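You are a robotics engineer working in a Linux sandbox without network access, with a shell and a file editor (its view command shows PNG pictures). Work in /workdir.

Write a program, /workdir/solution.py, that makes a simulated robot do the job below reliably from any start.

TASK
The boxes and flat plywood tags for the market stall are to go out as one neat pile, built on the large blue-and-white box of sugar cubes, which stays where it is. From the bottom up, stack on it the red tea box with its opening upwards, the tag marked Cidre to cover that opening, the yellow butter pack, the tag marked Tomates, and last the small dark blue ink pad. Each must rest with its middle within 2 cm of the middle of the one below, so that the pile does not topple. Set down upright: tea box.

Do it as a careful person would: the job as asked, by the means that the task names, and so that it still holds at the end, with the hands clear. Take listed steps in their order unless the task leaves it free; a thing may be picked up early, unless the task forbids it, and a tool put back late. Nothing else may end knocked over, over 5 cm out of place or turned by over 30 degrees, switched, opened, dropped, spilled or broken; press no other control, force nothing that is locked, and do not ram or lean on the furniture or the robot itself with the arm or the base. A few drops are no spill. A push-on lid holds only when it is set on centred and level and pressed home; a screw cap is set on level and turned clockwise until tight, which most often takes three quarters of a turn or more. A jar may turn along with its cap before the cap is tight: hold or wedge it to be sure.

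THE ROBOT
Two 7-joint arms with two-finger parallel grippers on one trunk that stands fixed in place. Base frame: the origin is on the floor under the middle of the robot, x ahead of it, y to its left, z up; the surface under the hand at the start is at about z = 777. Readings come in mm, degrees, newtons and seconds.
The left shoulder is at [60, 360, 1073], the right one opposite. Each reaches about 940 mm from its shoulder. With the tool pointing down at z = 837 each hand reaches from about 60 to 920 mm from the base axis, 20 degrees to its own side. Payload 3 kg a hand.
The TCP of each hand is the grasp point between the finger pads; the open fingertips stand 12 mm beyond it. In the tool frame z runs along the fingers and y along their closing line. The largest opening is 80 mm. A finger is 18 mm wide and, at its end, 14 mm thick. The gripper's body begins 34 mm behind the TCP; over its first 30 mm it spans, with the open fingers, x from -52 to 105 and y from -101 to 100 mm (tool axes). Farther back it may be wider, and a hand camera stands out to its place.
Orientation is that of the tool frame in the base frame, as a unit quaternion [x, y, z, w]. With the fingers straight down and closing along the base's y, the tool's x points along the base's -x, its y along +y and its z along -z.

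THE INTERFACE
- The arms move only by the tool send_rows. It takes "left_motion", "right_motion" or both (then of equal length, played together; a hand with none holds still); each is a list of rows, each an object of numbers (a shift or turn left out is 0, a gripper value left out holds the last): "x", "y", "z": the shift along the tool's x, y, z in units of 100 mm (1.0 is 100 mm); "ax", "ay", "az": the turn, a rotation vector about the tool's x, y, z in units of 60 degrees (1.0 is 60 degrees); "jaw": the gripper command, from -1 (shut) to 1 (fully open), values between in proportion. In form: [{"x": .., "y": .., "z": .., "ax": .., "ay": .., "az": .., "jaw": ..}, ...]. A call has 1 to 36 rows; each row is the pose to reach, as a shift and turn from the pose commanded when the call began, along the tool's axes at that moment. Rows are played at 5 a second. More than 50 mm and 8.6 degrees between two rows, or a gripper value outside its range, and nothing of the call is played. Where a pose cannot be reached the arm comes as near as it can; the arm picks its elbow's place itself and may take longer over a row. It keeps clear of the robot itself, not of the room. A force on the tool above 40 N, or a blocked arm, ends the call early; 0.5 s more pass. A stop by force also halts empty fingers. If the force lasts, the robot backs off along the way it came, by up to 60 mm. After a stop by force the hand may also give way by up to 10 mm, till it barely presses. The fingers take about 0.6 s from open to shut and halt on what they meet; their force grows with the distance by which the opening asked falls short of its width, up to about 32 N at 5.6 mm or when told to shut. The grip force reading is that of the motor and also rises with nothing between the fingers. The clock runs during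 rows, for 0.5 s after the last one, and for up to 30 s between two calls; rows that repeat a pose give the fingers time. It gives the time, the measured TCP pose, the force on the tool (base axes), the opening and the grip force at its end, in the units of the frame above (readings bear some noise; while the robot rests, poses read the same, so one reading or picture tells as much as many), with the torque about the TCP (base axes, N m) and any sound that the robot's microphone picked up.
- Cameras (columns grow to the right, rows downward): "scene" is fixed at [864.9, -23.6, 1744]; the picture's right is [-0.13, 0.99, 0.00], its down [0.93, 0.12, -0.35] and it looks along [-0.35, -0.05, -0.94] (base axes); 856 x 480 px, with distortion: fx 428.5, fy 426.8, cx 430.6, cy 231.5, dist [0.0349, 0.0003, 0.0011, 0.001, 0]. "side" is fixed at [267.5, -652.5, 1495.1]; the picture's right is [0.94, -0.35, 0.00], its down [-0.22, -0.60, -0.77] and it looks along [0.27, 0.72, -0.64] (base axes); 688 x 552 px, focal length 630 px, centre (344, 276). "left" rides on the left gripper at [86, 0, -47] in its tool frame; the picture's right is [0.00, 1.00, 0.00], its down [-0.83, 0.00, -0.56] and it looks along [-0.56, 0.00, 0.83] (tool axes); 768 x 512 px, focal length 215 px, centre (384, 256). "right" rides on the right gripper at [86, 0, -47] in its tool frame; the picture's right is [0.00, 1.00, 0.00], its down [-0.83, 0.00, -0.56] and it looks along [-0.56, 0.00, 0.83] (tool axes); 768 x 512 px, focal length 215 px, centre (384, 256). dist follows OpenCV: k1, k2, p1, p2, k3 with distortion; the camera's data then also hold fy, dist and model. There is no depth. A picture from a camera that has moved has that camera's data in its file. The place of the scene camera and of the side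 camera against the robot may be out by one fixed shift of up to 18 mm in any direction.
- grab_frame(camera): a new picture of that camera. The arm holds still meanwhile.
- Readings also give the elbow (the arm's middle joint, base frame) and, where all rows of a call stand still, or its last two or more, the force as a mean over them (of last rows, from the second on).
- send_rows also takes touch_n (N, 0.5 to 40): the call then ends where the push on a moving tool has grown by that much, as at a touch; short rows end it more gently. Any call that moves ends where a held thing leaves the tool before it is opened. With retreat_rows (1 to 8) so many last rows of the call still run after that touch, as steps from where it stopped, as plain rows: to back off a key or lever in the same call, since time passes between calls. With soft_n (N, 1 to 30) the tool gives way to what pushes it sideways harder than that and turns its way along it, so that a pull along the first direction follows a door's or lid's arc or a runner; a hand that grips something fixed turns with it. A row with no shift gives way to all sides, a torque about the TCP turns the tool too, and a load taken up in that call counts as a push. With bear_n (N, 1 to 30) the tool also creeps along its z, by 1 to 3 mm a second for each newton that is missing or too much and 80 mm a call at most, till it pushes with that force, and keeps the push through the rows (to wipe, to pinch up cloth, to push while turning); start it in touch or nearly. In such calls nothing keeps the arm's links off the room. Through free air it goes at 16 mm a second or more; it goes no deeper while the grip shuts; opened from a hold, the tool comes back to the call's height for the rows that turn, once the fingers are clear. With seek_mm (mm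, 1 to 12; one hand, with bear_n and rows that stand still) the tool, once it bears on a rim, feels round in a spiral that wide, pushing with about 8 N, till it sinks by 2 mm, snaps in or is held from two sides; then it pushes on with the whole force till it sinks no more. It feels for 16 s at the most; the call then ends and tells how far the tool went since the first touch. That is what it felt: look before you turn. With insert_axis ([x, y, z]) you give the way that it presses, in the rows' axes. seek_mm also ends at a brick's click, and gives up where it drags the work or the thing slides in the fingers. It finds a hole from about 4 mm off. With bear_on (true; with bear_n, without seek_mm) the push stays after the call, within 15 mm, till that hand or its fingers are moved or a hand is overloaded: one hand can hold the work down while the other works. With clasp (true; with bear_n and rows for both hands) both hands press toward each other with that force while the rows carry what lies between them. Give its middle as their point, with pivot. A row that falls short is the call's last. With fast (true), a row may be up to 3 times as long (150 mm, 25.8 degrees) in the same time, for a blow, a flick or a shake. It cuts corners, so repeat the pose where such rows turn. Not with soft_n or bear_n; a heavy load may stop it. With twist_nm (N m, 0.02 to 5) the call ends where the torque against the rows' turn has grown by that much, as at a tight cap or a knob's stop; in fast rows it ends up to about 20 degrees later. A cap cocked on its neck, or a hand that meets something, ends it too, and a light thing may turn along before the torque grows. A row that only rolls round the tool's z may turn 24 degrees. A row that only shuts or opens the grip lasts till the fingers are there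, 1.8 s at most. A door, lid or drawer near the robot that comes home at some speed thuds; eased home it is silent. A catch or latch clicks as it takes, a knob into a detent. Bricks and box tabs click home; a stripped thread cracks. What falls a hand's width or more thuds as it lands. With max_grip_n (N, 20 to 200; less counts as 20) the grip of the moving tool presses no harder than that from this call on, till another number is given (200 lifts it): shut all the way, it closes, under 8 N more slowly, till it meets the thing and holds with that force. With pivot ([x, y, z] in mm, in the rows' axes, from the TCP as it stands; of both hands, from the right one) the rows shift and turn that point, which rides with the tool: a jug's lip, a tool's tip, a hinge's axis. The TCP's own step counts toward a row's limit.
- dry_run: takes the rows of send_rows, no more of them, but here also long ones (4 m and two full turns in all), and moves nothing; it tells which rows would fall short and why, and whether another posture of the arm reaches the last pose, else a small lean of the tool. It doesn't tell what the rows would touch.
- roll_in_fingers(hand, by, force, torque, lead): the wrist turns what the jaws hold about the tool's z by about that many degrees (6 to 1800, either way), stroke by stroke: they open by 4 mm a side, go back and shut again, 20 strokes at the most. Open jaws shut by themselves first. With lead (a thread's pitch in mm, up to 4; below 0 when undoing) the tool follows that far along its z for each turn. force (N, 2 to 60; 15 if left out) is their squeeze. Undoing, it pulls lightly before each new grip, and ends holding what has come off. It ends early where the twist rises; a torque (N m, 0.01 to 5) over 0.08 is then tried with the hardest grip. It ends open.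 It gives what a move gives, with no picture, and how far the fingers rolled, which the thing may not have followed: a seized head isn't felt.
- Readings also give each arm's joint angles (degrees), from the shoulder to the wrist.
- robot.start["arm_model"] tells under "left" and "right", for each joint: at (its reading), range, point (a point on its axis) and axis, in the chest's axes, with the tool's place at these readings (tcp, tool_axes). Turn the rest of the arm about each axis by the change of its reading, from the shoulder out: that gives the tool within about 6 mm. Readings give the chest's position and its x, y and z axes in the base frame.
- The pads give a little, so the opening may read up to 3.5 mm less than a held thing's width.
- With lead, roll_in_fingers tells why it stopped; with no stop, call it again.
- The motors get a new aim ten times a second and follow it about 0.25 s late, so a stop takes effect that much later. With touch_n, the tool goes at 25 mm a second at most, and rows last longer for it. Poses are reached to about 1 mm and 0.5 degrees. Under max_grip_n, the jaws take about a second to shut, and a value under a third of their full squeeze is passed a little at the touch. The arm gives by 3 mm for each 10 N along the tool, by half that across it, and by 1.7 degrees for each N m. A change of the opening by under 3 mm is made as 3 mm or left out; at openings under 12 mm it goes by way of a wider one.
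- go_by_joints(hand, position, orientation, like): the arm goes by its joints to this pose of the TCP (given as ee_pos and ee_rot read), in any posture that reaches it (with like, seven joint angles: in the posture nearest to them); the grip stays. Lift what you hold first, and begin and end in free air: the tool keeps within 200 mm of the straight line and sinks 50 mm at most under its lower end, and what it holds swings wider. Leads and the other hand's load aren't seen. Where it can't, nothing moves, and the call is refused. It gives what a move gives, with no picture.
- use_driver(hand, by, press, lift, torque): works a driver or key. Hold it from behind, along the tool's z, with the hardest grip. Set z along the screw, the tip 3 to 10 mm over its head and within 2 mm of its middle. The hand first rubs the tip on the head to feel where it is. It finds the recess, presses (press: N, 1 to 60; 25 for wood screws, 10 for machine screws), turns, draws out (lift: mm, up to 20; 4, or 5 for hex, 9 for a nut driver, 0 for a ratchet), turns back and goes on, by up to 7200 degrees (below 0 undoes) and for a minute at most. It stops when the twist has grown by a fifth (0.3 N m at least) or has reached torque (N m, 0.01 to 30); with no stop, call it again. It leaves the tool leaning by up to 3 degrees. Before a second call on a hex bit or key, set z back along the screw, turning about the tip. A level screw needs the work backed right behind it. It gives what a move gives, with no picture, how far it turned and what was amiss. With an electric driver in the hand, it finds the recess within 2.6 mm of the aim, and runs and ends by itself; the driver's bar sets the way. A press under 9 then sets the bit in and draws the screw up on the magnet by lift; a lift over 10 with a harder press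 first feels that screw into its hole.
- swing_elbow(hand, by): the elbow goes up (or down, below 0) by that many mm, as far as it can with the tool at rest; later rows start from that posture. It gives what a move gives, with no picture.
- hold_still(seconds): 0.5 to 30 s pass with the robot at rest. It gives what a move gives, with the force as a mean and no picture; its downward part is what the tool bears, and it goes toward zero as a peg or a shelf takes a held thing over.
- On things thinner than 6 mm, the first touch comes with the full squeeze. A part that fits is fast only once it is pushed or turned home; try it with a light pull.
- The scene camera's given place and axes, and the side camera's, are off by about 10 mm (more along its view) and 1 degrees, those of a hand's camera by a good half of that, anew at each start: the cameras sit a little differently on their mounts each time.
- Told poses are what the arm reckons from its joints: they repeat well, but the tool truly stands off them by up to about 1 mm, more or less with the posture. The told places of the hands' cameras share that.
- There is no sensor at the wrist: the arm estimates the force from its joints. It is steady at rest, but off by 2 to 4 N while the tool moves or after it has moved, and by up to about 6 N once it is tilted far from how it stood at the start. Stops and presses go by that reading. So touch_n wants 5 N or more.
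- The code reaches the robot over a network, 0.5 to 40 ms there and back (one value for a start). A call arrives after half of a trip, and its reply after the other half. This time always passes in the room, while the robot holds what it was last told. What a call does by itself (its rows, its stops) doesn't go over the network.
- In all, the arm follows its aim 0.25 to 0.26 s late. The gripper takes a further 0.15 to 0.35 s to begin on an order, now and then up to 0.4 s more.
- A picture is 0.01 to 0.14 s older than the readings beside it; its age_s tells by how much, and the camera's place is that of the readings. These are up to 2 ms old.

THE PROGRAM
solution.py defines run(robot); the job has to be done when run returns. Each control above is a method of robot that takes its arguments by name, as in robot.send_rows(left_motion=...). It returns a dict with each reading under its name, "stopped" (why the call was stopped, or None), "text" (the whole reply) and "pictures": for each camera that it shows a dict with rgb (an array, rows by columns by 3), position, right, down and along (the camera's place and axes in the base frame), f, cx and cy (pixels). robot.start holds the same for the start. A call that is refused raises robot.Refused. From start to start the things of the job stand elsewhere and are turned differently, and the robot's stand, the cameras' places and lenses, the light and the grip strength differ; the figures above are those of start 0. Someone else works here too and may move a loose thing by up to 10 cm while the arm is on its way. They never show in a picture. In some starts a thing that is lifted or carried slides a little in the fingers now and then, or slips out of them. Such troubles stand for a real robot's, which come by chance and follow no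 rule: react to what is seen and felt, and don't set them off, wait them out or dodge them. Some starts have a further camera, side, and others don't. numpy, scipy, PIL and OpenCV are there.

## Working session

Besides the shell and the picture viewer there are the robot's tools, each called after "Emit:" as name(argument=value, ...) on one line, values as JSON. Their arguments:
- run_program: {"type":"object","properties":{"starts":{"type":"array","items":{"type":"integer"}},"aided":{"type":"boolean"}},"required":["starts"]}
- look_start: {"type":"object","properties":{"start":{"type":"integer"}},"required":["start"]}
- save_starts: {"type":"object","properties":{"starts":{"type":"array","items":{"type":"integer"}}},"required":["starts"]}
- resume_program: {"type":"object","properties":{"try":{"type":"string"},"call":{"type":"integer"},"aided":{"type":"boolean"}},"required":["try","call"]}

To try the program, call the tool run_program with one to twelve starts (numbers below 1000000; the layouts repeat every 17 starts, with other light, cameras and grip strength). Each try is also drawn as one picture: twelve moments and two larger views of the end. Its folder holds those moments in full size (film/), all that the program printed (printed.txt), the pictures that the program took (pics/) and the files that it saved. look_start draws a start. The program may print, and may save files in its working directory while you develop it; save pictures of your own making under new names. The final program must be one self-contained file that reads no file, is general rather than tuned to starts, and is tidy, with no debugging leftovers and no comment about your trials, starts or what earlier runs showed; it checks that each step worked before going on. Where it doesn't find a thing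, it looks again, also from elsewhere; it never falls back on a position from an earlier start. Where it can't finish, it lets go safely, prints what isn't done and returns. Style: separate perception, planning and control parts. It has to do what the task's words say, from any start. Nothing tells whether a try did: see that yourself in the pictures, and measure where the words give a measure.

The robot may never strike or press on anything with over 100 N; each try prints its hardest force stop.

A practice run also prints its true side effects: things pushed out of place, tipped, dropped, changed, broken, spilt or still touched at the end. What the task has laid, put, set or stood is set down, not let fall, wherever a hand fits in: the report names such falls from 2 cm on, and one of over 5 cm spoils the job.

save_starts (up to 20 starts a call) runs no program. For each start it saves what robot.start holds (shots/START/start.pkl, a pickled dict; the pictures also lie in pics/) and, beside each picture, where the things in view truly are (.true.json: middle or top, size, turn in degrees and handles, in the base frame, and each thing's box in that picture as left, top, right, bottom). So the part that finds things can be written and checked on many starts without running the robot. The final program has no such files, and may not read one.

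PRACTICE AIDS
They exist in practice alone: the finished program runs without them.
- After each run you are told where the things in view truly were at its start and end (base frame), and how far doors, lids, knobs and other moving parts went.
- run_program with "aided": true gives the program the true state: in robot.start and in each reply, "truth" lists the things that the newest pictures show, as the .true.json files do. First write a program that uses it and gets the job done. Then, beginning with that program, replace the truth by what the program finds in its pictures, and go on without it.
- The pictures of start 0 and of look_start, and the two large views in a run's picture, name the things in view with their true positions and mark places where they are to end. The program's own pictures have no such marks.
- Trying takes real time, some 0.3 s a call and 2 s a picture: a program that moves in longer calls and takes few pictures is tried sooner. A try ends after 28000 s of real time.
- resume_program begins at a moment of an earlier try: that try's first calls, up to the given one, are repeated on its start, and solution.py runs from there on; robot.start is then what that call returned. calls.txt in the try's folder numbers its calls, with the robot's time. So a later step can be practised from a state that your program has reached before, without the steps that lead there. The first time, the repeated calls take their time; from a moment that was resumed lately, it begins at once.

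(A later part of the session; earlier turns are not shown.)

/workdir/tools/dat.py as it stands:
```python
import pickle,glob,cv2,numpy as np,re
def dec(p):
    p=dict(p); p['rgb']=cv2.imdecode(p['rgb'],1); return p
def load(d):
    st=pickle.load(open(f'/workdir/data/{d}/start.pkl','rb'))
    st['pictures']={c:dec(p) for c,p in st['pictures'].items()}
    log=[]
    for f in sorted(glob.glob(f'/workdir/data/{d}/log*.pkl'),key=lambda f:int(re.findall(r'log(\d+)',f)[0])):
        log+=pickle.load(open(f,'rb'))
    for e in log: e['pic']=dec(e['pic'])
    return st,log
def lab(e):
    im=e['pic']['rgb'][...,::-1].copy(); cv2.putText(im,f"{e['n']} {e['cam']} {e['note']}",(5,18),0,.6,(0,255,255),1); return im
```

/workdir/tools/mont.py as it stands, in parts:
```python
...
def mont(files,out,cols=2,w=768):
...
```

View /workdir/runs/008_start46/film.png

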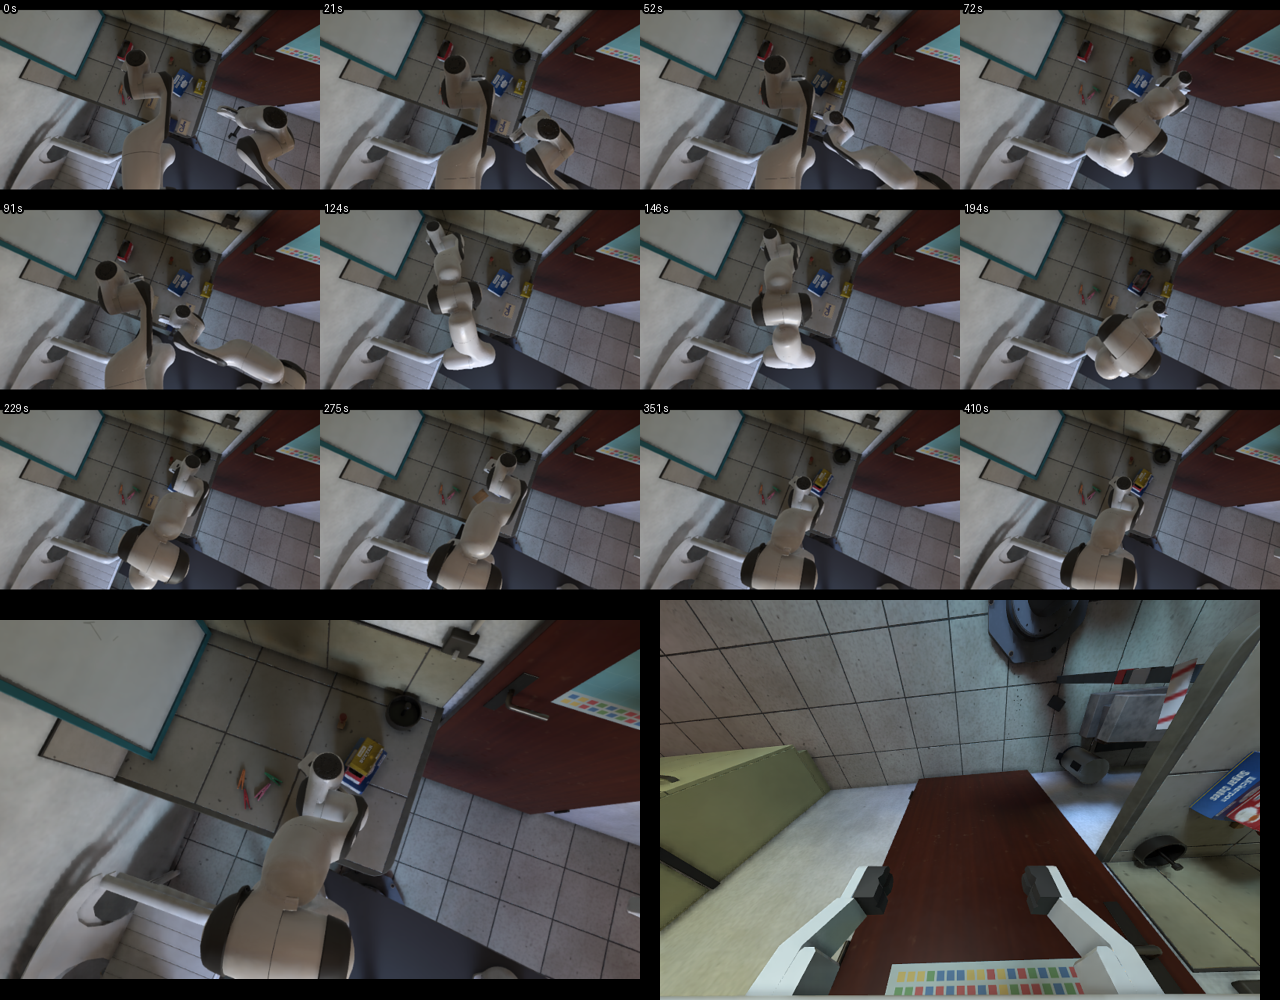

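```bash
cd /workdir && grep -A22 '#176' runs/008_start46/printed.txt | sed -E 's/ q=\[[^]]*\]//; s/the commanded.*//' | cut -c1-150; cat > /tmp/t.py <<'EOF'
import sys; sys.path.insert(0,'tools')
from caltest import *
st,log=load('008_start46')
for e in log:
    if e['n']>150: print(e['n'],e['note'][12:],[(t['centre'],t['tilt']) for t in e['truth'] if 'ink' in t['name']],end='; ')
    if e['n']>200: break
mont([lab(e) for e in log if e['n']>176][1:5],'viz/m.png',2,700)
EOF
python3 /tmp/t.py
```

```text
  #176 t=273.4 left n=14 [510.7, 389.8, 996.1] F=[0.5, -0.1, -0.6] w=59.6 g=0.1 stopped in row 13 (left hand): the held thing left the tool; 
SETBACK tag Tomates stopped in row 13 (left hand): the held thing left the tool; 
   true tag Tomates:setback [397.0, 451.0, 808.0] 161.0 tilt 169 in tool [116.9  53.7 187.9]
  #178 t=274.7 left n=2 [510.6, 389.8, 996.4] F=[0.0, -2.6, -0.9] w=80.0 g=0.1  
  #179 t=276.1 left n=4 [510.0, 389.8, 1067.0] F=[-0.7, 0.0, -0.9] w=80.0 g=0.1  
PLAN tag Tomates  left cost 0.4 grip [-8.  0. 12.] [-19.   0.] [-7.  0.] by [139. -82. 156.] 80.0
  #182 t=285.8 left n=7 [404.4, 448.8, 885.6] F=[-0.1, -1.1, -0.2] w=80.0 g=0.1  
  #184 t=288.7 left n=12 [404.8, 448.6, 826.2] F=[0.9, 0.5, -0.8] w=80.0 g=0.1  
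  #185 t=291.0 left n=9 [404.8, 448.4, 814.1] F=[0.0, 0.9, -2.0] w=80.0 g=0.1  
  #186 t=291.7 left n=1 [404.9, 448.5, 815.4] F=[-0.7, 2.3, -1.8] w=80.0 g=0.0  
  #187 t=292.4 left n=1 [404.6, 448.3, 814.2] F=[-1.5, 1.0, -0.1] w=80.0 g=0.1  
  #188 t=293.2 left n=1 [404.7, 448.4, 815.1] F=[0.1, 1.3, -0.6] w=80.0 g=0.1  
   touch at -5.899999999999977 skim 1.0
  #190 t=297.5 left n=2 [404.6, 448.4, 815.1] F=[0.0, 1.3, -0.6] w=0.0 g=21.4  
SETBACK tag Tomates grip
  #192 t=299.1 left n=2 [404.6, 448.4, 815.1] F=[0.3, 1.3, -0.4] w=79.2 g=0.1  
  #193 t=300.4 left n=4 [404.9, 448.6, 885.2] F=[-0.8, 0.3, -0.6] w=79.2 g=0.1  
PLAN tag Tomates  left cost 0.4 grip [-8.  0. 12.] [-19.   0.] [-7.  0.] by [139. -82. 156.] 80.0
  #196 t=308.7 left n=1 [405.0, 448.5, 885.0] F=[-1.0, 0.3, -0.5] w=79.2 g=0.1  
  #198 t=311.6 left n=12 [405.1, 448.8, 825.9] F=[-1.4, -0.7, -0.3] w=79.2 g=0.1  
  #199 t=314.0 left n=9 [405.0, 448.7, 814.7] F=[1.7, 0.3, 0.4] w=79.2 g=0.1  
  #200 t=314.7 left n=1 [405.0, 448.7, 814.8] F=[1.7, 0.2, 0.4] w=79.2 g=0.0  
  #201 t=315.4 left n=1 [404.8, 449.0, 815.7] F=[-0.4, -0.1, -0.3] w=79.2 g=0.1  
153 hover [([415.0, 227.0, 16.0], 180)]; 157 down [([415.0, 227.0, 16.0], 180)]; 160 lifted [([415.0, 227.0, 16.0], 180)]; 162 setback [([415.0, 227.0, 16.0], 180)]; 165 setback2 [([415.0, 227.0, 16.0], 180)]; 168 hover [([415.0, 227.0, 16.0], 180)]; 172 down [([415.0, 227.0, 16.0], 180)]; 175 lifted [([415.0, 227.0, 16.0], 180)]; Traceback (most recent call last):
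  File "/tmp/t.py", line 5, in <module>
    if e['n']>150: print(e['n'],e['note'][12:],[(t['centre'],t['tilt']) for t in e['truth'] if 'ink' in t['name']],end='; ')
                                                             ~^^^^^^^^
KeyError: 'tilt'
```

View /workdir/viz/m.png

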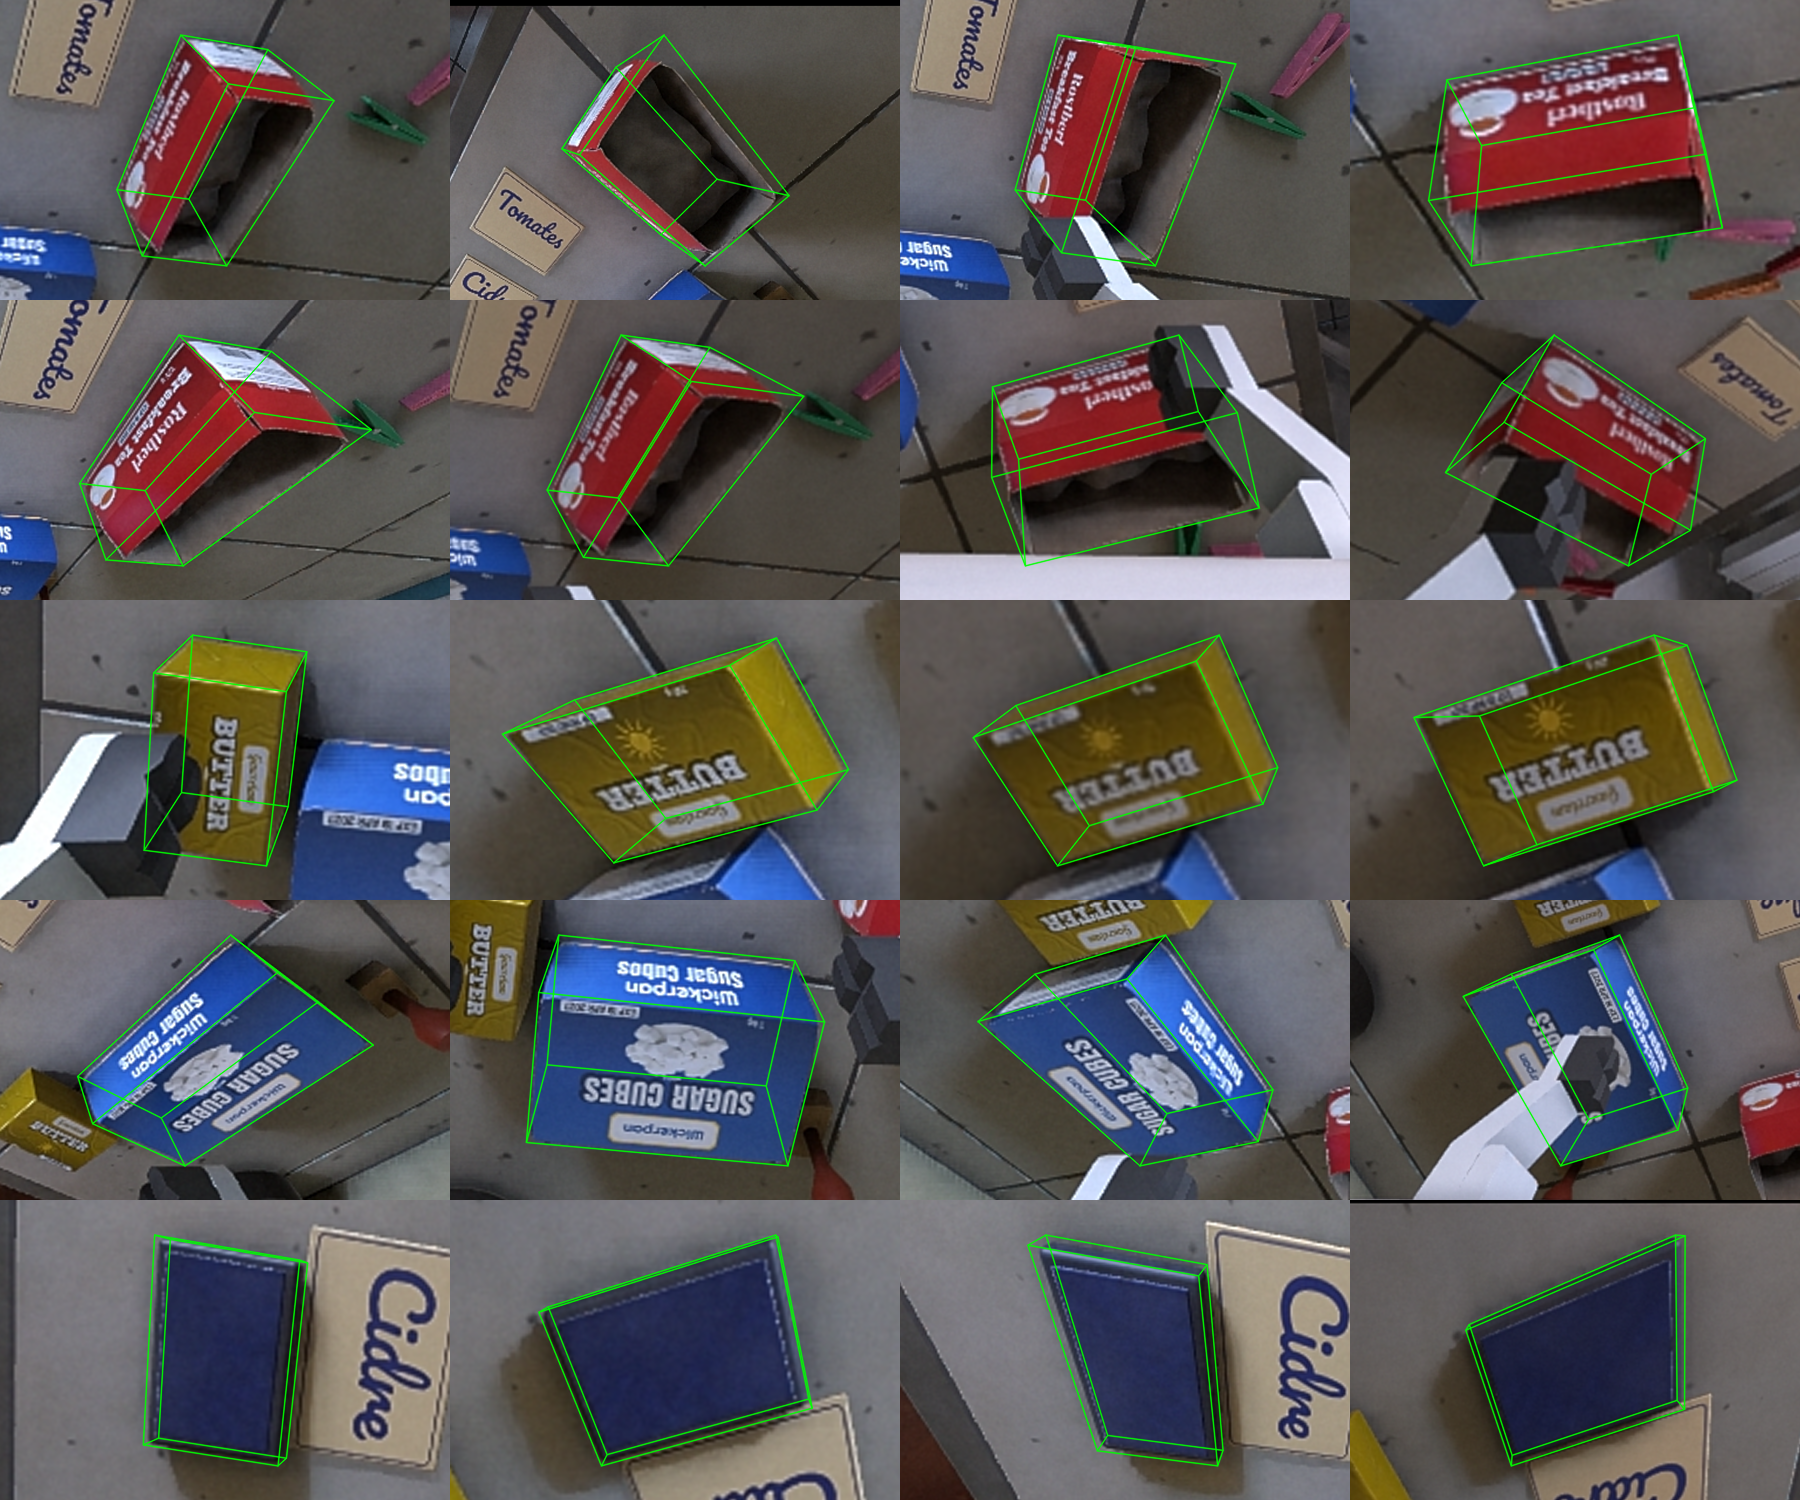

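```bash
cd /workdir && ls && wc -l src/* && cat src/00_head.py src/10_see.py
```

```text
data
pics
runs
shots
solution.py
src
start0
tools
viz
  179 src/00_head.py
  136 src/10_see.py
  388 src/20_plan.py
   97 src/30_arm.py
   27 src/35_spy.py
  131 src/40_aided1.py
  105 src/40_aided2.py
 1063 total
"""Stack the tea box, two tags, the butter pack and the ink pad on the sugar box.

Lengths are in mm and angles in degrees. Poses are 4 x 4 matrices, in the base
frame unless their name says otherwise.
"""

import functools
import itertools
from dataclasses import dataclass, replace

import cv2
import numpy as np
from scipy import ndimage
from scipy.optimize import least_squares
from scipy.spatial import cKDTree
from scipy.spatial.transform import Rotation

SUGAR, TEA, BUTTER, INK = "sugar box", "tea box", "butter pack", "ink pad"
CIDRE, TOMATES = "tag Cidre", "tag Tomates"
TAGS = (CIDRE, TOMATES)
PILE = (SUGAR, TEA, CIDRE, BUTTER, TOMATES, INK)
BELOW = dict(zip(PILE[1:], PILE))
SIDES = ("left", "right")

# Rough length, width and height; the pictures and the fingers refine them.
ROUGH_SIZE = {
    SUGAR: (170, 112, 54),
    TEA: (140, 66, 78),
    CIDRE: (100, 70, 3),
    BUTTER: (100, 62, 40),
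    TOMATES: (100, 70, 3),
    INK: (90, 60, 14),
}
ROUGH_COUNTER_Z = 777.0


class Setback(Exception):
    """A step did not work; it may after another look."""


# ---------------------------------------------------------------------------
# Geometry
# ---------------------------------------------------------------------------


def make_pose(position=(0, 0, 0), rotation=None):
    pose = np.eye(4)
    pose[:3, 3] = position
    if rotation is not None:
        pose[:3, :3] = rotation.as_matrix()
    return pose


def level_pose(position, yaw):
    return make_pose(position, Rotation.from_euler("z", yaw, degrees=True))


def tool_pose(position, yaw, lean=0.0):
    """Fingers down, leaning ahead by lean; the camera looks toward yaw."""
    return make_pose(position, Rotation.from_euler("ZY", [yaw, 180 - lean], degrees=True))


def tool_angles(pose):
    """The yaw and lean of a tool pose."""
    yaw = np.arctan2(-pose[0, 1], pose[1, 1])
    ahead = pose[0, 2] * np.cos(yaw) + pose[1, 2] * np.sin(yaw)
    return np.degrees(yaw), np.degrees(np.arctan2(ahead, -pose[2, 2]))


def shifted(pose, shift):
    moved = pose.copy()
    moved[..., :len(shift), 3] += shift
    return moved


def raised(pose, height):
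    return shifted(pose, (0, 0, height))


def transform(pose, points):
    return points @ pose[:3, :3].T + pose[:3, 3]


def localise(pose, points):
    return (points - pose[:3, 3]) @ pose[:3, :3]


def pose_gap(first, second):
    """The distance and the angle between two poses."""
    turn = Rotation.from_matrix(first[:3, :3].T @ second[:3, :3])
    return np.linalg.norm(first[:3, 3] - second[:3, 3]), np.degrees(turn.magnitude())


def wrap(angle, period=360.0):
    return (angle + period / 2) % period - period / 2


def unit(vectors):
    return vectors / np.maximum(np.linalg.norm(vectors, axis=-1, keepdims=True), 1e-9)


def grid_points(*axes):
    return np.stack(np.meshgrid(*axes, indexing="ij"), axis=-1).reshape(-1, len(axes))


def box_distance(points, low, high):
    """Signed distance of points from the axis-aligned box between two corners."""
    outside = np.maximum(np.asarray(low) - points, points - np.asarray(high))
    return np.linalg.norm(np.maximum(outside, 0), axis=-1) + np.minimum(outside.max(axis=-1), 0)


@dataclass(frozen=True)
class Box:
    """A cuboid; as it lies, its own x runs along it, y across and z upward."""

    pose: np.ndarray
    size: np.ndarray

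    @property
    def centre(self):
        return self.pose[:3, 3]

    @property
    def yaw(self):
        return np.degrees(np.arctan2(self.pose[1, 0], self.pose[0, 0]))

    @property
    def corners(self):
        return transform(self.pose, grid_points(*[(-0.5, 0.5)] * 3) * self.size)

    @property
    def top(self):
        return self.corners[:, 2].max()

    @property
    def bottom(self):
        return self.corners[:, 2].min()

    def at(self, pose):
        return replace(self, pose=pose)

    def distance(self, points):
        return box_distance(localise(self.pose, points), -self.size / 2, self.size / 2)

    def offset_from(self, other):
        return np.linalg.norm(self.centre[:2] - other.centre[:2])

    def surface(self, spacing=6.0):
        """Points all over the six faces."""
        counts = np.ceil(self.size / spacing).astype(int) + 1
        points = grid_points(*[np.linspace(-0.5, 0.5, count) for count in counts])
        return transform(self.pose, points[np.abs(points).max(axis=1) > 0.499] * self.size)

    def points(self):
        return self.surface()


@dataclass(frozen=True)
class Scene:
    """The things of the job by name, points on all else, and the counter's outline and height."""

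    things: dict
    clutter: np.ndarray
    outline: np.ndarray
    floor: float

    def obstacles(self, but=None):
        return np.vstack([self.clutter, *(box.points for name, box in self.things.items() if name != but)])

    def with_thing(self, name, box):
        return replace(self, things={**self.things, name: box})

    def depth(self, position):
        """How far a position lies inside the counter's outline."""
        return cv2.pointPolygonTest(np.float32(self.outline), tuple(map(float, position[:2])), True)



# ---------------------------------------------------------------------------
# Perception
# ---------------------------------------------------------------------------


@dataclass
class Camera:
    """What has been learnt about one hand camera: its shift on the mount and its colour cast."""

    mount: np.ndarray
    white: np.ndarray


class View:
    """One picture of a hand camera."""

    def __init__(self, picture, camera, tool, opening):
        self.camera, self.tool, self.opening = camera, tool, opening
        self.rgb = np.ascontiguousarray(picture["rgb"], np.uint8)
        self.told = make_pose(picture["position"], Rotation.from_matrix(
            np.column_stack([picture[axis] for axis in ("right", "down", "along")])))
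        self.lens = np.array([[picture["f"], 0, picture["cx"] - 0.5],
                              [0, picture.get("fy", picture["f"]), picture["cy"] - 0.5], [0, 0, 1]])

    @property
    def pose(self):
        return self.told @ self.camera.mount

    def project(self, points):
        local = localise(self.pose, points) @ self.lens.T
        return local[..., :2] / np.maximum(local[..., 2:], 1.0)

    def unmasked(self):
        """A picture that is 1 where the hand itself is not in the way."""
        mask = np.ones(self.rgb.shape[:2], np.uint8)
        gap = self.opening / 2
        finger = np.vstack([grid_points((-11, 11), (gap - 1.5, gap + 16), (14.5,)),
                            grid_points((-13, 13), (gap - 1.5, gap + 30), (-45,))])
        for points in (finger, finger * (1, -1, 1)):
            cv2.fillConvexPoly(mask, cv2.convexHull(np.int32(self.project(transform(self.tool, points)))), 0)
        mask[int(0.86 * len(mask)):] = 0
        return mask

    def from_above(self, image, grid, height):
        """The image as it looks from above if all that it shows lies at this height."""
        plane = np.array([[grid.step, 0, 0], [0, grid.step, 0], [*grid.origin, height] - self.pose[:3, 3]])
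        mapping = self.lens @ (plane @ self.pose[:3, :3]).T
        warped = cv2.warpPerspective(image, mapping, (grid.count,) * 2, flags=cv2.INTER_LINEAR | cv2.WARP_INVERSE_MAP)
        cells = np.arange(grid.count)
        warped[mapping[2, 0] * cells + mapping[2, 1] * cells[:, None] + mapping[2, 2] < 1] = 0
        return warped


@dataclass(frozen=True)
class Grid:
    """A square map of the counter; its columns run along x and its rows along y."""

    middle: np.ndarray
    radius: float
    step: float

    @property
    def origin(self):
        return self.middle[:2] - self.radius

    @property
    def count(self):
        return int(2 * self.radius / self.step) + 1

    def place(self, cells):
        return self.origin + self.step * np.asarray(cells)


def landmarks(view, grid, height):
    """Places on the counter, rays (camera frame) and descriptors of a view's distinct spots."""
    grey = cv2.createCLAHE(3.0, (6, 4)).apply(cv2.cvtColor(view.rgb, cv2.COLOR_RGB2GRAY))
    mask = cv2.erode(view.from_above(view.unmasked(), grid, height), np.ones((9, 9), np.uint8))
    image = view.from_above(grey, grid, height)
    sift = cv2.SIFT_create(1500, contrastThreshold=0.02)
    upright = {spot.pt: cv2.KeyPoint(*spot.pt, spot.size, 0, 0, spot.octave) for spot in sift.detect(image, mask)}
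    spots, descriptors = sift.compute(image, list(upright.values()))
    places = grid.place(np.reshape([spot.pt for spot in spots], (-1, 2)))
    rays = unit(localise(view.pose, np.column_stack([places, np.full(len(places), height)])))
    return places, rays, descriptors


def match_landmarks(views, grid, height):
    """For each spot found in two views: the indices of those views and its ray in each."""
    found = [landmarks(view, grid, height) for view in views]
    indices, rays = [], []
    for (a, first), (b, second) in itertools.combinations(enumerate(found), 2):
        if min(len(first[0]), len(second[0])) < 2:
            continue
        nearby = np.uint8(np.linalg.norm(first[0][:, None] - second[0], axis=-1) < 90)
        for pair in cv2.BFMatcher().knnMatch(first[2], second[2], 2, nearby):
            if len(pair) == 2 and pair[0].distance < min(0.7 * pair[1].distance, 280):
                indices.append((a, b))
                rays.append((first[1][pair[0].queryIdx], second[1][pair[0].trainIdx]))
    return np.array(indices), np.array(rays)


def triangulate(poses, rays):
    """Where pairs of rays meet, by what angle (radians) they miss each other, and the sine between them."""
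    origins, ways = poses[..., :3, 3], np.einsum("npij,npj->npi", poses[..., :3, :3], rays)
    across = np.cross(ways[:, 0], ways[:, 1])
    sine = np.maximum(np.linalg.norm(across, axis=1), 1e-6)
    base = origins[:, 1] - origins[:, 0]
    ranges = (np.cross(base[:, None], ways[:, ::-1]) * across[:, None]).sum(-1) / sine[:, None] ** 2
    miss = (base * across).sum(-1) / sine / np.maximum(np.linalg.norm(ranges, axis=1), 100)
    return (origins + ranges[..., None] * ways).mean(axis=1), miss, sine


def calibrate(views, middle, height):
    """Set the cameras' mounts so that the views agree; gives the landmarks' places in space."""
    cameras = list({id(view.camera): view.camera for view in views}.values())
    indices, rays = match_landmarks(views, Grid(middle, 520, 1.25), height)
    if len(indices) < 40:
        raise Setback("the pictures show too little to calibrate the cameras")

    def meet(values):
        for camera, (shift, turn) in zip(cameras, values.reshape(-1, 2, 3)):
            camera.mount = make_pose(6 * shift, Rotation.from_rotvec(0.6 * turn, degrees=True))
        return triangulate(np.array([view.pose for view in views])[indices], rays)

    def residuals(values, scale):
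        miss = meet(values)[1] / scale
        return np.concatenate([np.sign(miss) * np.sqrt(np.log1p(miss ** 2)), values])

    values = np.zeros(6 * len(cameras))
    for scale in (0.02, 0.006, 0.002):
        values = least_squares(residuals, values, args=(scale,), max_nfev=25).x
    points, miss, sine = meet(values)
    print(len(miss), np.median(np.abs(miss))*215, (values.reshape(-1,2,3)*[[6],[.6]]).round(2).reshape(-1,6))
    return points[(np.abs(miss) < 0.003) & (sine > 0.25)]
```

```bash
cd /workdir && cat src/20_plan.py
```

```text
# ---------------------------------------------------------------------------
# Planning
# ---------------------------------------------------------------------------

FULL_OPENING = 80.0
TIP_BEYOND, FINGER_HALF_WIDTH, FINGER_THICKNESS = 12.5, 9.0, 14.0
WRIST_BEHIND, WRIST_ASIDE = 207.0, 88.0
WRIST_NEAREST, WRIST_FARTHEST = 212.0, 708.0
OUTWARD = {"left": 1.0, "right": -1.0}
BODY = slice(3, None)
HOVER = 65.0
LEAST_CLEARANCE = 2.5
PUSH_RUN_UP = 5.0
REMOVAL_COST, PUSH_COST, BLOCKED_COST = 1.3, 2.0, 20.0


def hand_parts(opening):
    """Boxes (low and high corner, tool frame) that hold the half of a hand with y > 0."""
    gap = opening / 2
    return (
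        ((-FINGER_HALF_WIDTH, gap, -8), (FINGER_HALF_WIDTH, gap + FINGER_THICKNESS, TIP_BEYOND)),
        ((-10, gap, -16), (10, gap + 20, -8)),
        ((-11, gap, -36), (11, gap + 26, -16)),
        ((-23, -101, -60), (23, 101, -34)),
        ((-33, -104, -140), (33, 104, -60)),
        ((-55, -90, -230), (55, 90, -100)),
        ((-53, -18, -100), (107, 18, -42)),
    )


def clearance(pose, opening, points, parts=slice(None)):
    """How far a hand at this pose stays from the points, up to 15 mm."""
    local = localise(pose, points)
    local[:, 1] = np.abs(local[:, 1])
    room = 15.0
    for low, high in hand_parts(opening)[parts]:
        close = local[(local[:, 2] < high[2] + room) & (local[:, 1] < high[1] + room)]
        room = box_distance(close, low, high).min(initial=room)
    return room


def hand_surface(parts=slice(None), spacing=20):
    """Points all over the open hand, in its tool frame."""
    half = np.vstack([Box(make_pose(np.add(low, high) / 2), np.subtract(high, low)).surface(spacing)
                      for low, high in hand_parts(FULL_OPENING)[parts]])
    return np.vstack([half, half * (1, -1, 1)])


def tip_depth(lean):
    """How far the lowest point of the fingers lies under the TCP."""
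    lean = np.radians(lean)
    return TIP_BEYOND * np.cos(lean) + FINGER_HALF_WIDTH * abs(np.sin(lean))


@dataclass(frozen=True)
class Reach:
    """Where one arm can bring its tool, judged by the place of its wrist."""

    side: str
    shoulder: np.ndarray
    roll_range: tuple

    def _wrist_offsets(self, poses):
        """From the shoulder to the wrist, and the direction from there to the tool's axis."""
        axis = poses[..., :3, 2]
        arm = poses[..., :3, 3] - WRIST_BEHIND * axis - self.shoulder
        aside = unit(arm - (arm * axis).sum(-1, keepdims=True) * axis)
        return arm - WRIST_ASIDE * aside, aside

    def wrist(self, poses):
        """The wrist's distance from the shoulder and the last joint's angle."""
        arm, aside = self._wrist_offsets(poses)
        roll = np.arctan2(-(aside * poses[..., :3, 1]).sum(-1), -(aside * poses[..., :3, 0]).sum(-1))
        middle = np.mean(self.roll_range)
        return np.linalg.norm(arm, axis=-1), middle + wrap(OUTWARD[self.side] * np.degrees(roll) - middle)

    def wrist_underside(self, pose):
        """Points of a level plate that the wrist's housings stay above."""
        plate = grid_points(np.arange(-120, 121, 40), np.arange(-120, 121, 40), (-60,))
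        return self.shoulder + self._wrist_offsets(pose)[0] + plate[np.hypot(*plate.T[:2]) < 130]

    def cost(self, poses):
        """0 for an easy pose, more for a strained one, infinite out of reach."""
        span, roll = self.wrist(poses)
        from_other_shoulder = np.linalg.norm(self._wrist_offsets(poses)[0] + self.shoulder * (0, 2, 0), axis=-1)
        strain = (np.maximum(span - 660, 0) / 40 + np.maximum(290 - span, 0) / 50
                  + np.maximum(310 - from_other_shoulder, 0) / 50)
        allowed = ((span > WRIST_NEAREST) & (span < WRIST_FARTHEST)
                   & (roll > self.roll_range[0] + 12) & (roll < self.roll_range[1] - 12))
        return np.where(allowed, strain ** 2 + (roll / 150) ** 4, np.inf)

    def work_cost(self, poses):
        """The cost of coming down on poses from above."""
        return np.maximum.reduce([self.cost(raised(poses, rise)) for rise in (0, HOVER, 110)])

    def bearing(self, position):
        return np.degrees(np.arctan2(*(position[:2] - self.shoulder[:2])[::-1]))

    def at_bearing(self, bearing, radius, height):
        return transform(level_pose((*self.shoulder[:2], 0), bearing), np.array([radius, 0, height]))

    def unwound_yaw(self, pose):
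        """The tool's yaw, counted so that the last joint can turn between any two."""
        middle = self.bearing(pose[:3, 3]) + OUTWARD[self.side] * np.mean(self.roll_range)
        return middle + wrap(tool_angles(pose)[0] - middle)

    def within(self, pose, margin=0.0):
        """The pose, moved toward or away from the shoulder until it is in reach."""
        outward = unit(pose[:2, 3] - self.shoulder[:2])
        for _ in range(6):
            span = self.wrist(pose)[0]
            wanted = np.clip(span, WRIST_NEAREST + margin, WRIST_FARTHEST - margin)
            pose = shifted(pose, outward * (wanted - span))
        return pose

    def sweep(self, start, goal):
        """Poses from start to goal that stay in reach and turn the way the wrist allows."""
        ends = np.array([[*pose[:3, 3], self.unwound_yaw(pose), tool_angles(pose)[1]] for pose in (start, goal)])
        count = int(max(pose_gap(start, goal)[0] / 25, np.ptp(ends[:, 3]) / 15)) + 2
        between = [tool_pose(row[:3], *row[3:]) for row in np.linspace(*ends, count)[1:-1]]
        return [start, *map(self.within, between), goal]


@dataclass(frozen=True)
class Move:
    """One hand, going from the tool pose start to end, carries or pushes a thing to the pose goal."""

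    name: str
    side: str
    start: np.ndarray
    end: np.ndarray
    goal: np.ndarray
    opening: float
    cost: float
    pushing: bool = False


def cheapest(moves, count=None):
    return sorted((move for move in moves if np.isfinite(move.cost)), key=lambda move: move.cost)[:count]


def is_thin(box):
    return box.size[2] < 6


def opening_for(box):
    return min(FULL_OPENING, box.size[1] + 14)


@functools.cache
def grips(length, width, height):
    """Tool poses in a thing's own frame that pinch it across, and their costs."""
    box = Box(np.eye(4), np.array([length, width, height]))
    if is_thin(box):
        leans, easy_lean, tip_heights = (0, 6, -6, 12, -12), 7.0, (0.5,)
    else:
        leans, easy_lean = (0, 8, -8, 16, -16, 24, -24, 32, -32), 20.0
        tip_heights = (3.5, 7.0) if height < 36 else (height - 32, height - 26, height - 20)
    body = hand_surface(BODY, 300)
    poses, costs = [], []
    for yaw, share, lean, tip in itertools.product((0, 180), np.linspace(-0.32, 0.32, 9), leans, tip_heights):
        pose = tool_pose((share * length, 0, tip + tip_depth(lean) - height / 2), yaw, lean)
        over_ground = transform(pose, body)[:, 2].min() + height / 2
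        if over_ground > 8 and clearance(pose, FULL_OPENING, box.points, BODY) > 4:
            poses.append(pose)
            costs.append((share / 0.22) ** 2 + (lean / easy_lean) ** 2 + 0.3 * tip_heights.index(tip))
    return np.array(poses), np.array(costs)


def crowding_cost(pick, opening, obstacles):
    """The cost of a tool pose by how near the open hand comes to other things."""
    room = clearance(pick, opening, obstacles)
    return (max(10 - room, 0) / 4) ** 2 if room > LEAST_CLEARANCE else np.inf


def wrist_is_clear(reach, poses, obstacles):
    for plate in map(reach.wrist_underside, poses):
        high = obstacles[obstacles[:, 2] > plate[0, 2]]
        if (np.linalg.norm(high[:, None, :2] - plate[:, :2], axis=-1) < 20).any():
            return False
    return True


def plan_transfers(scene, name, goals, reaches, count=1, crowded=True):
    """The best ways to carry a thing to one of the (pose, cost) goals, the best first."""
    box = scene.things[name]
    if not goals or box.size[1] > FULL_OPENING - 1:
        return []
    held, grip_costs = grips(*box.size)
    picks = box.pose @ held
    places = np.array([goal @ held for goal, _ in goals])
    costs = np.array([reach.work_cost(picks) + reach.work_cost(places)
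                      + np.abs(reach.wrist(picks)[1] - reach.wrist(places)[1]) / 400 for reach in reaches])
    costs += grip_costs + np.array([[cost] for _, cost in goals])
    obstacles = scene.obstacles(name) if crowded else np.empty((0, 3))
    near = obstacles[np.linalg.norm(obstacles[:, :2] - box.centre[:2], axis=1) < 220]
    near = near[near[:, 2] > box.bottom + 2]
    opening, moves = opening_for(box), []
    for grip in np.argsort(costs.min(axis=(0, 1))):
        limit = moves[-1].cost if len(moves) == count else np.inf
        if costs[..., grip].min() >= limit:
            break
        for reach, by_goal in zip(reaches, costs[..., grip] + crowding_cost(picks[grip], opening, near)):
            index = by_goal.argmin()
            if by_goal[index] < limit:
                goal, place = goals[index][0], places[index, grip]
                room = clearance(place, opening, obstacles[obstacles[:, 2] > box.at(goal).bottom + 2])
                if room > LEAST_CLEARANCE and wrist_is_clear(reach, (picks[grip], place), obstacles):
                    moves.append(Move(name, reach.side, picks[grip], place, goal, opening, by_goal[index]))
        moves = cheapest(moves, count)
    return moves


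def pose_on(below, box, yaw):
    return level_pose((*below.centre[:2], below.top + box.size[2] / 2), yaw)


def stacking_goals(scene, name, reaches):
    """(pose, cost) for each way that a thing may lie on the pile."""
    box, below = scene.things[name], scene.things[BELOW[name]]
    if name == CIDRE:
        return [(pose_on(below, box, below.yaw + turn), 0.0) for turn in (0, 180)]
    goals = []
    for turn in range(0, 180, 15):
        cost = 0.0 if turn == 0 else 4.0 + abs(wrap(turn, 180)) / 30
        if name == TEA:
            cost += upper_layers_cost(scene, box.at(pose_on(below, box, below.yaw + turn)), reaches)
        goals += [(pose_on(below, box, below.yaw + turn + end), cost) for end in (0, 180)]
    return goals


def upper_layers_cost(scene, below, reaches):
    """How hard it is to line up the rest of the pile with a tea box that stands so."""
    total = 0.0
    for name in filter(scene.things.__contains__, PILE[2:]):
        box = scene.things[name]
        goals = [(pose_on(below, box, below.yaw + end), 0.0) for end in (0, 180)]
        moves = plan_transfers(scene, name, goals, reaches, crowded=False)
        total += min([move.cost for move in moves] + [BLOCKED_COST])
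        below = box.at(goals[0][0])
    return total


def footprint_room(box, obstacles):
    """How far the obstacles stay from a thing, as seen from above."""
    half = box.size[:2] / 2
    return box_distance(localise(box.pose, obstacles)[:, :2], -half, half).min(initial=99.0)


def is_safe_place(scene, position, margin):
    """Whether a position is that far from the counter's edges, and a hand's width from a wall behind it."""
    return scene.depth(position) >= margin and scene.depth(position[:2] + 110 * unit(position[:2])) > 0


def pushers(box, face, slant):
    """(tool pose, opening, cost) for each way to stand just behind one side face of a thing."""
    depth, breadth = box.size[:2] / 2 if face % 180 == 0 else box.size[1::-1] / 2
    frame = level_pose((*box.centre[:2], box.bottom), box.yaw + face)
    aside = -depth * np.tan(np.radians(slant))
    height = TIP_BEYOND + (0.8 if is_thin(box) else 5.0)
    for turn, opening, cost in ((0, 24, 0), (180, 24, 0), (0, 0, 0.5), (180, 0, 0.5), (90, 0, 1), (270, 0, 1)):
        sideways = turn % 180 != 0
        thickness = (FINGER_THICKNESS if box.size[2] < 25 else 26) if sideways else FINGER_HALF_WIDTH + 2
        if abs(aside) + opening / 2 + 5 < breadth:
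            position = transform(frame, np.array([-depth - thickness - PUSH_RUN_UP, aside, height]))
            yield tool_pose(position, box.yaw + face + turn), opening, cost + (slant / 25) ** 2


def pushes(scene, name, reaches):
    """Ways to push a thing along the counter without touching anything else."""
    box = scene.things[name]
    near = scene.obstacles(name)
    near = near[np.linalg.norm(near[:, :2] - box.centre[:2], axis=1) < 330]
    least_room = min(footprint_room(box, near) - 2, 3.0)
    least_depth = min(scene.depth(box.centre) - 2, 30.0)
    for face, slant in itertools.product((0, 90, 180, 270), (0, 15, -15)):
        run_up = (PUSH_RUN_UP + 2) * level_pose((0, 0, 0), box.yaw + face)[:2, 0]
        way = level_pose((0, 0, 0), box.yaw + face + slant)[:2, 0]
        hands = [hand for hand in pushers(box, face, slant) if clearance(*hand[:2], near) > 4]
        for length in range(20, 141, 20):
            moved = box.at(shifted(box.pose, length * way))
            hands = [hand for hand in hands if clearance(shifted(hand[0], run_up + length * way), hand[1], near) > 4]
            if not hands or footprint_room(moved, near) < least_room:
                break
            for reach in reaches if is_safe_place(scene, moved.centre, least_depth) else ():
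                moves = []
                for start, opening, cost in hands:
                    end = shifted(start, run_up + length * way)
                    cost += PUSH_COST + length / 80 + reach.work_cost(np.array([start, end])).max()
                    if wrist_is_clear(reach, (start, end), near):
                        moves.append(Move(name, reach.side, start, end, moved.pose, opening, cost, pushing=True))
                yield from cheapest(moves, 1)


def removals(scene, name, pile, reaches):
    """Ways to carry a thing to a place on the counter where it is easy to take later."""
    box = scene.things[name]
    if not plan_transfers(scene, name, [(box.pose, 0.0)], reaches):
        return
    now, later = scene.obstacles(name), outlook(scene, name, pile).obstacles(name)
    middle_grip = tool_pose((0, 0, TIP_BEYOND - box.size[2] / 2), 0)
    goals = []
    for shift in grid_points(*[np.arange(-400, 401, 25)] * 2):
        goal = box.at(level_pose((*box.centre[:2] + shift, scene.floor + box.size[2] / 2), box.yaw))
        if is_safe_place(scene, goal.centre, 45) and (room := footprint_room(goal, now)) > 10:
            cost = goal.offset_from(box) / 300 + (max(40 - room, 0) / 25) ** 2
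            goals.append((goal.pose, cost + crowding_cost(goal.pose @ middle_grip, FULL_OPENING, later)))
    goals.sort(key=lambda goal: goal[1])
    for first, last in itertools.pairwise((0, 1, 3, 6, 10, 16, 25, 40, 70, 140)):
        for reach in reaches:
            for move in plan_transfers(scene, name, goals[first:last], [reach]):
                yield replace(move, cost=REMOVAL_COST + move.cost / 2)


def outlook(scene, name, pile):
    """The scene when a thing's turn comes; pile holds the poses planned for it and the others."""
    for earlier in itertools.takewhile(lambda other: other != name, pile):
        scene = scene.with_thing(earlier, scene.things[earlier].at(pile[earlier]))
    return scene


def stacking_cost(scene, name, pile, reaches):
    goals = [(pile[name] @ level_pose((0, 0, 0), turn), 0.0) for turn in (0, 180)]
    moves = plan_transfers(outlook(scene, name, pile), name, goals, reaches)
    return min([move.cost for move in moves] + [BLOCKED_COST])


def plan_pile(scene, names, reaches):
    """The pose that each of these things is to have on the pile."""
    pile = {}
    for name in names:
        goals = stacking_goals(scene, name, reaches)
        moves = plan_transfers(scene, name, goals, reaches, crowded=False)
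        pile[name] = moves[0].goal if moves else goals[0][0]
        scene = scene.with_thing(name, scene.things[name].at(pile[name]))
    return pile


def plan_clearing(scene, names, reaches):
    """Moves on the counter that are worth making to free the things still to stack."""
    pile = plan_pile(scene, names, reaches)
    costs = {name: stacking_cost(scene, name, pile, reaches) for name in names}
    for hard in sorted((name for name in names if costs[name] > REMOVAL_COST + 1), key=costs.get, reverse=True):
        movers = [name for name in names if scene.things[name].offset_from(scene.things[hard]) < 130]
        moves = [move for name in movers
                 for move in (*removals(scene, name, pile, reaches), *pushes(scene, name, reaches))]
        best = {}
        for move in cheapest(moves):
            limit = best[move.side].cost if move.side in best else costs[hard]
            after, cost = scene.with_thing(move.name, scene.things[move.name].at(move.goal)), move.cost
            for name in sorted(names, key=lambda name: name != hard):
                if cost < limit:
                    cost += max(stacking_cost(after, name, pile, reaches) - costs[name] * (name != hard), 0)
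            if cost < limit:
                best[move.side] = replace(move, cost=cost)
        yield from cheapest(best.values())


def plan_route(reach, start, goal, obstacles, floor, load=None):
    """Waypoints up from start, over the obstacles and down to goal; load is in the tool frame."""
    outline = hand_surface() if load is None else np.vstack([hand_surface(), load.surface(15)])
    origin = obstacles[:, :2].min(axis=0) - 100
    cells = ((obstacles[:, :2] - origin) // 5).astype(int)
    tops = np.full(cells.max(axis=0) + 20, float(floor))
    np.maximum.at(tops, tuple(cells.T), obstacles[:, 2] + 20)
    tops = ndimage.maximum_filter(tops, 11)
    sweep = reach.sweep(start, goal)
    heights = []
    for pose in sweep:
        points = np.vstack([transform(pose, outline), reach.wrist_underside(pose)])
        under = tops[tuple(np.clip((points[:, :2] - origin) // 5, 0, np.array(tops.shape) - 1).astype(int).T)]
        heights.append(pose[2, 3] + (under - points[:, 2]).max())
    heights = ndimage.maximum_filter1d(heights, 3)
    heights[[0, -1]] = np.maximum(heights[[0, -1]], (start[2, 3], goal[2, 3]))
    heights = np.minimum(np.maximum.accumulate(heights), np.maximum.accumulate(heights[::-1])[::-1])
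    return [*(reach.within(raised(pose, height - pose[2, 3])) for pose, height in zip(sweep, heights)), goal]


def plan_parking(reach, other, work):
    """A pose high up near an arm's own shoulder, clear of the other arm at its work places."""
    links = np.vstack([np.linspace(other.shoulder[:2], place[:2], 12) for place in work])
    for bearing in OUTWARD[reach.side] * np.arange(0, 76, 15):
        position = reach.at_bearing(bearing, 350, reach.shoulder[2] + 60)
        if np.linalg.norm(links - position[:2], axis=1).min() > 300:
            break
    return tool_pose(position, bearing)
```

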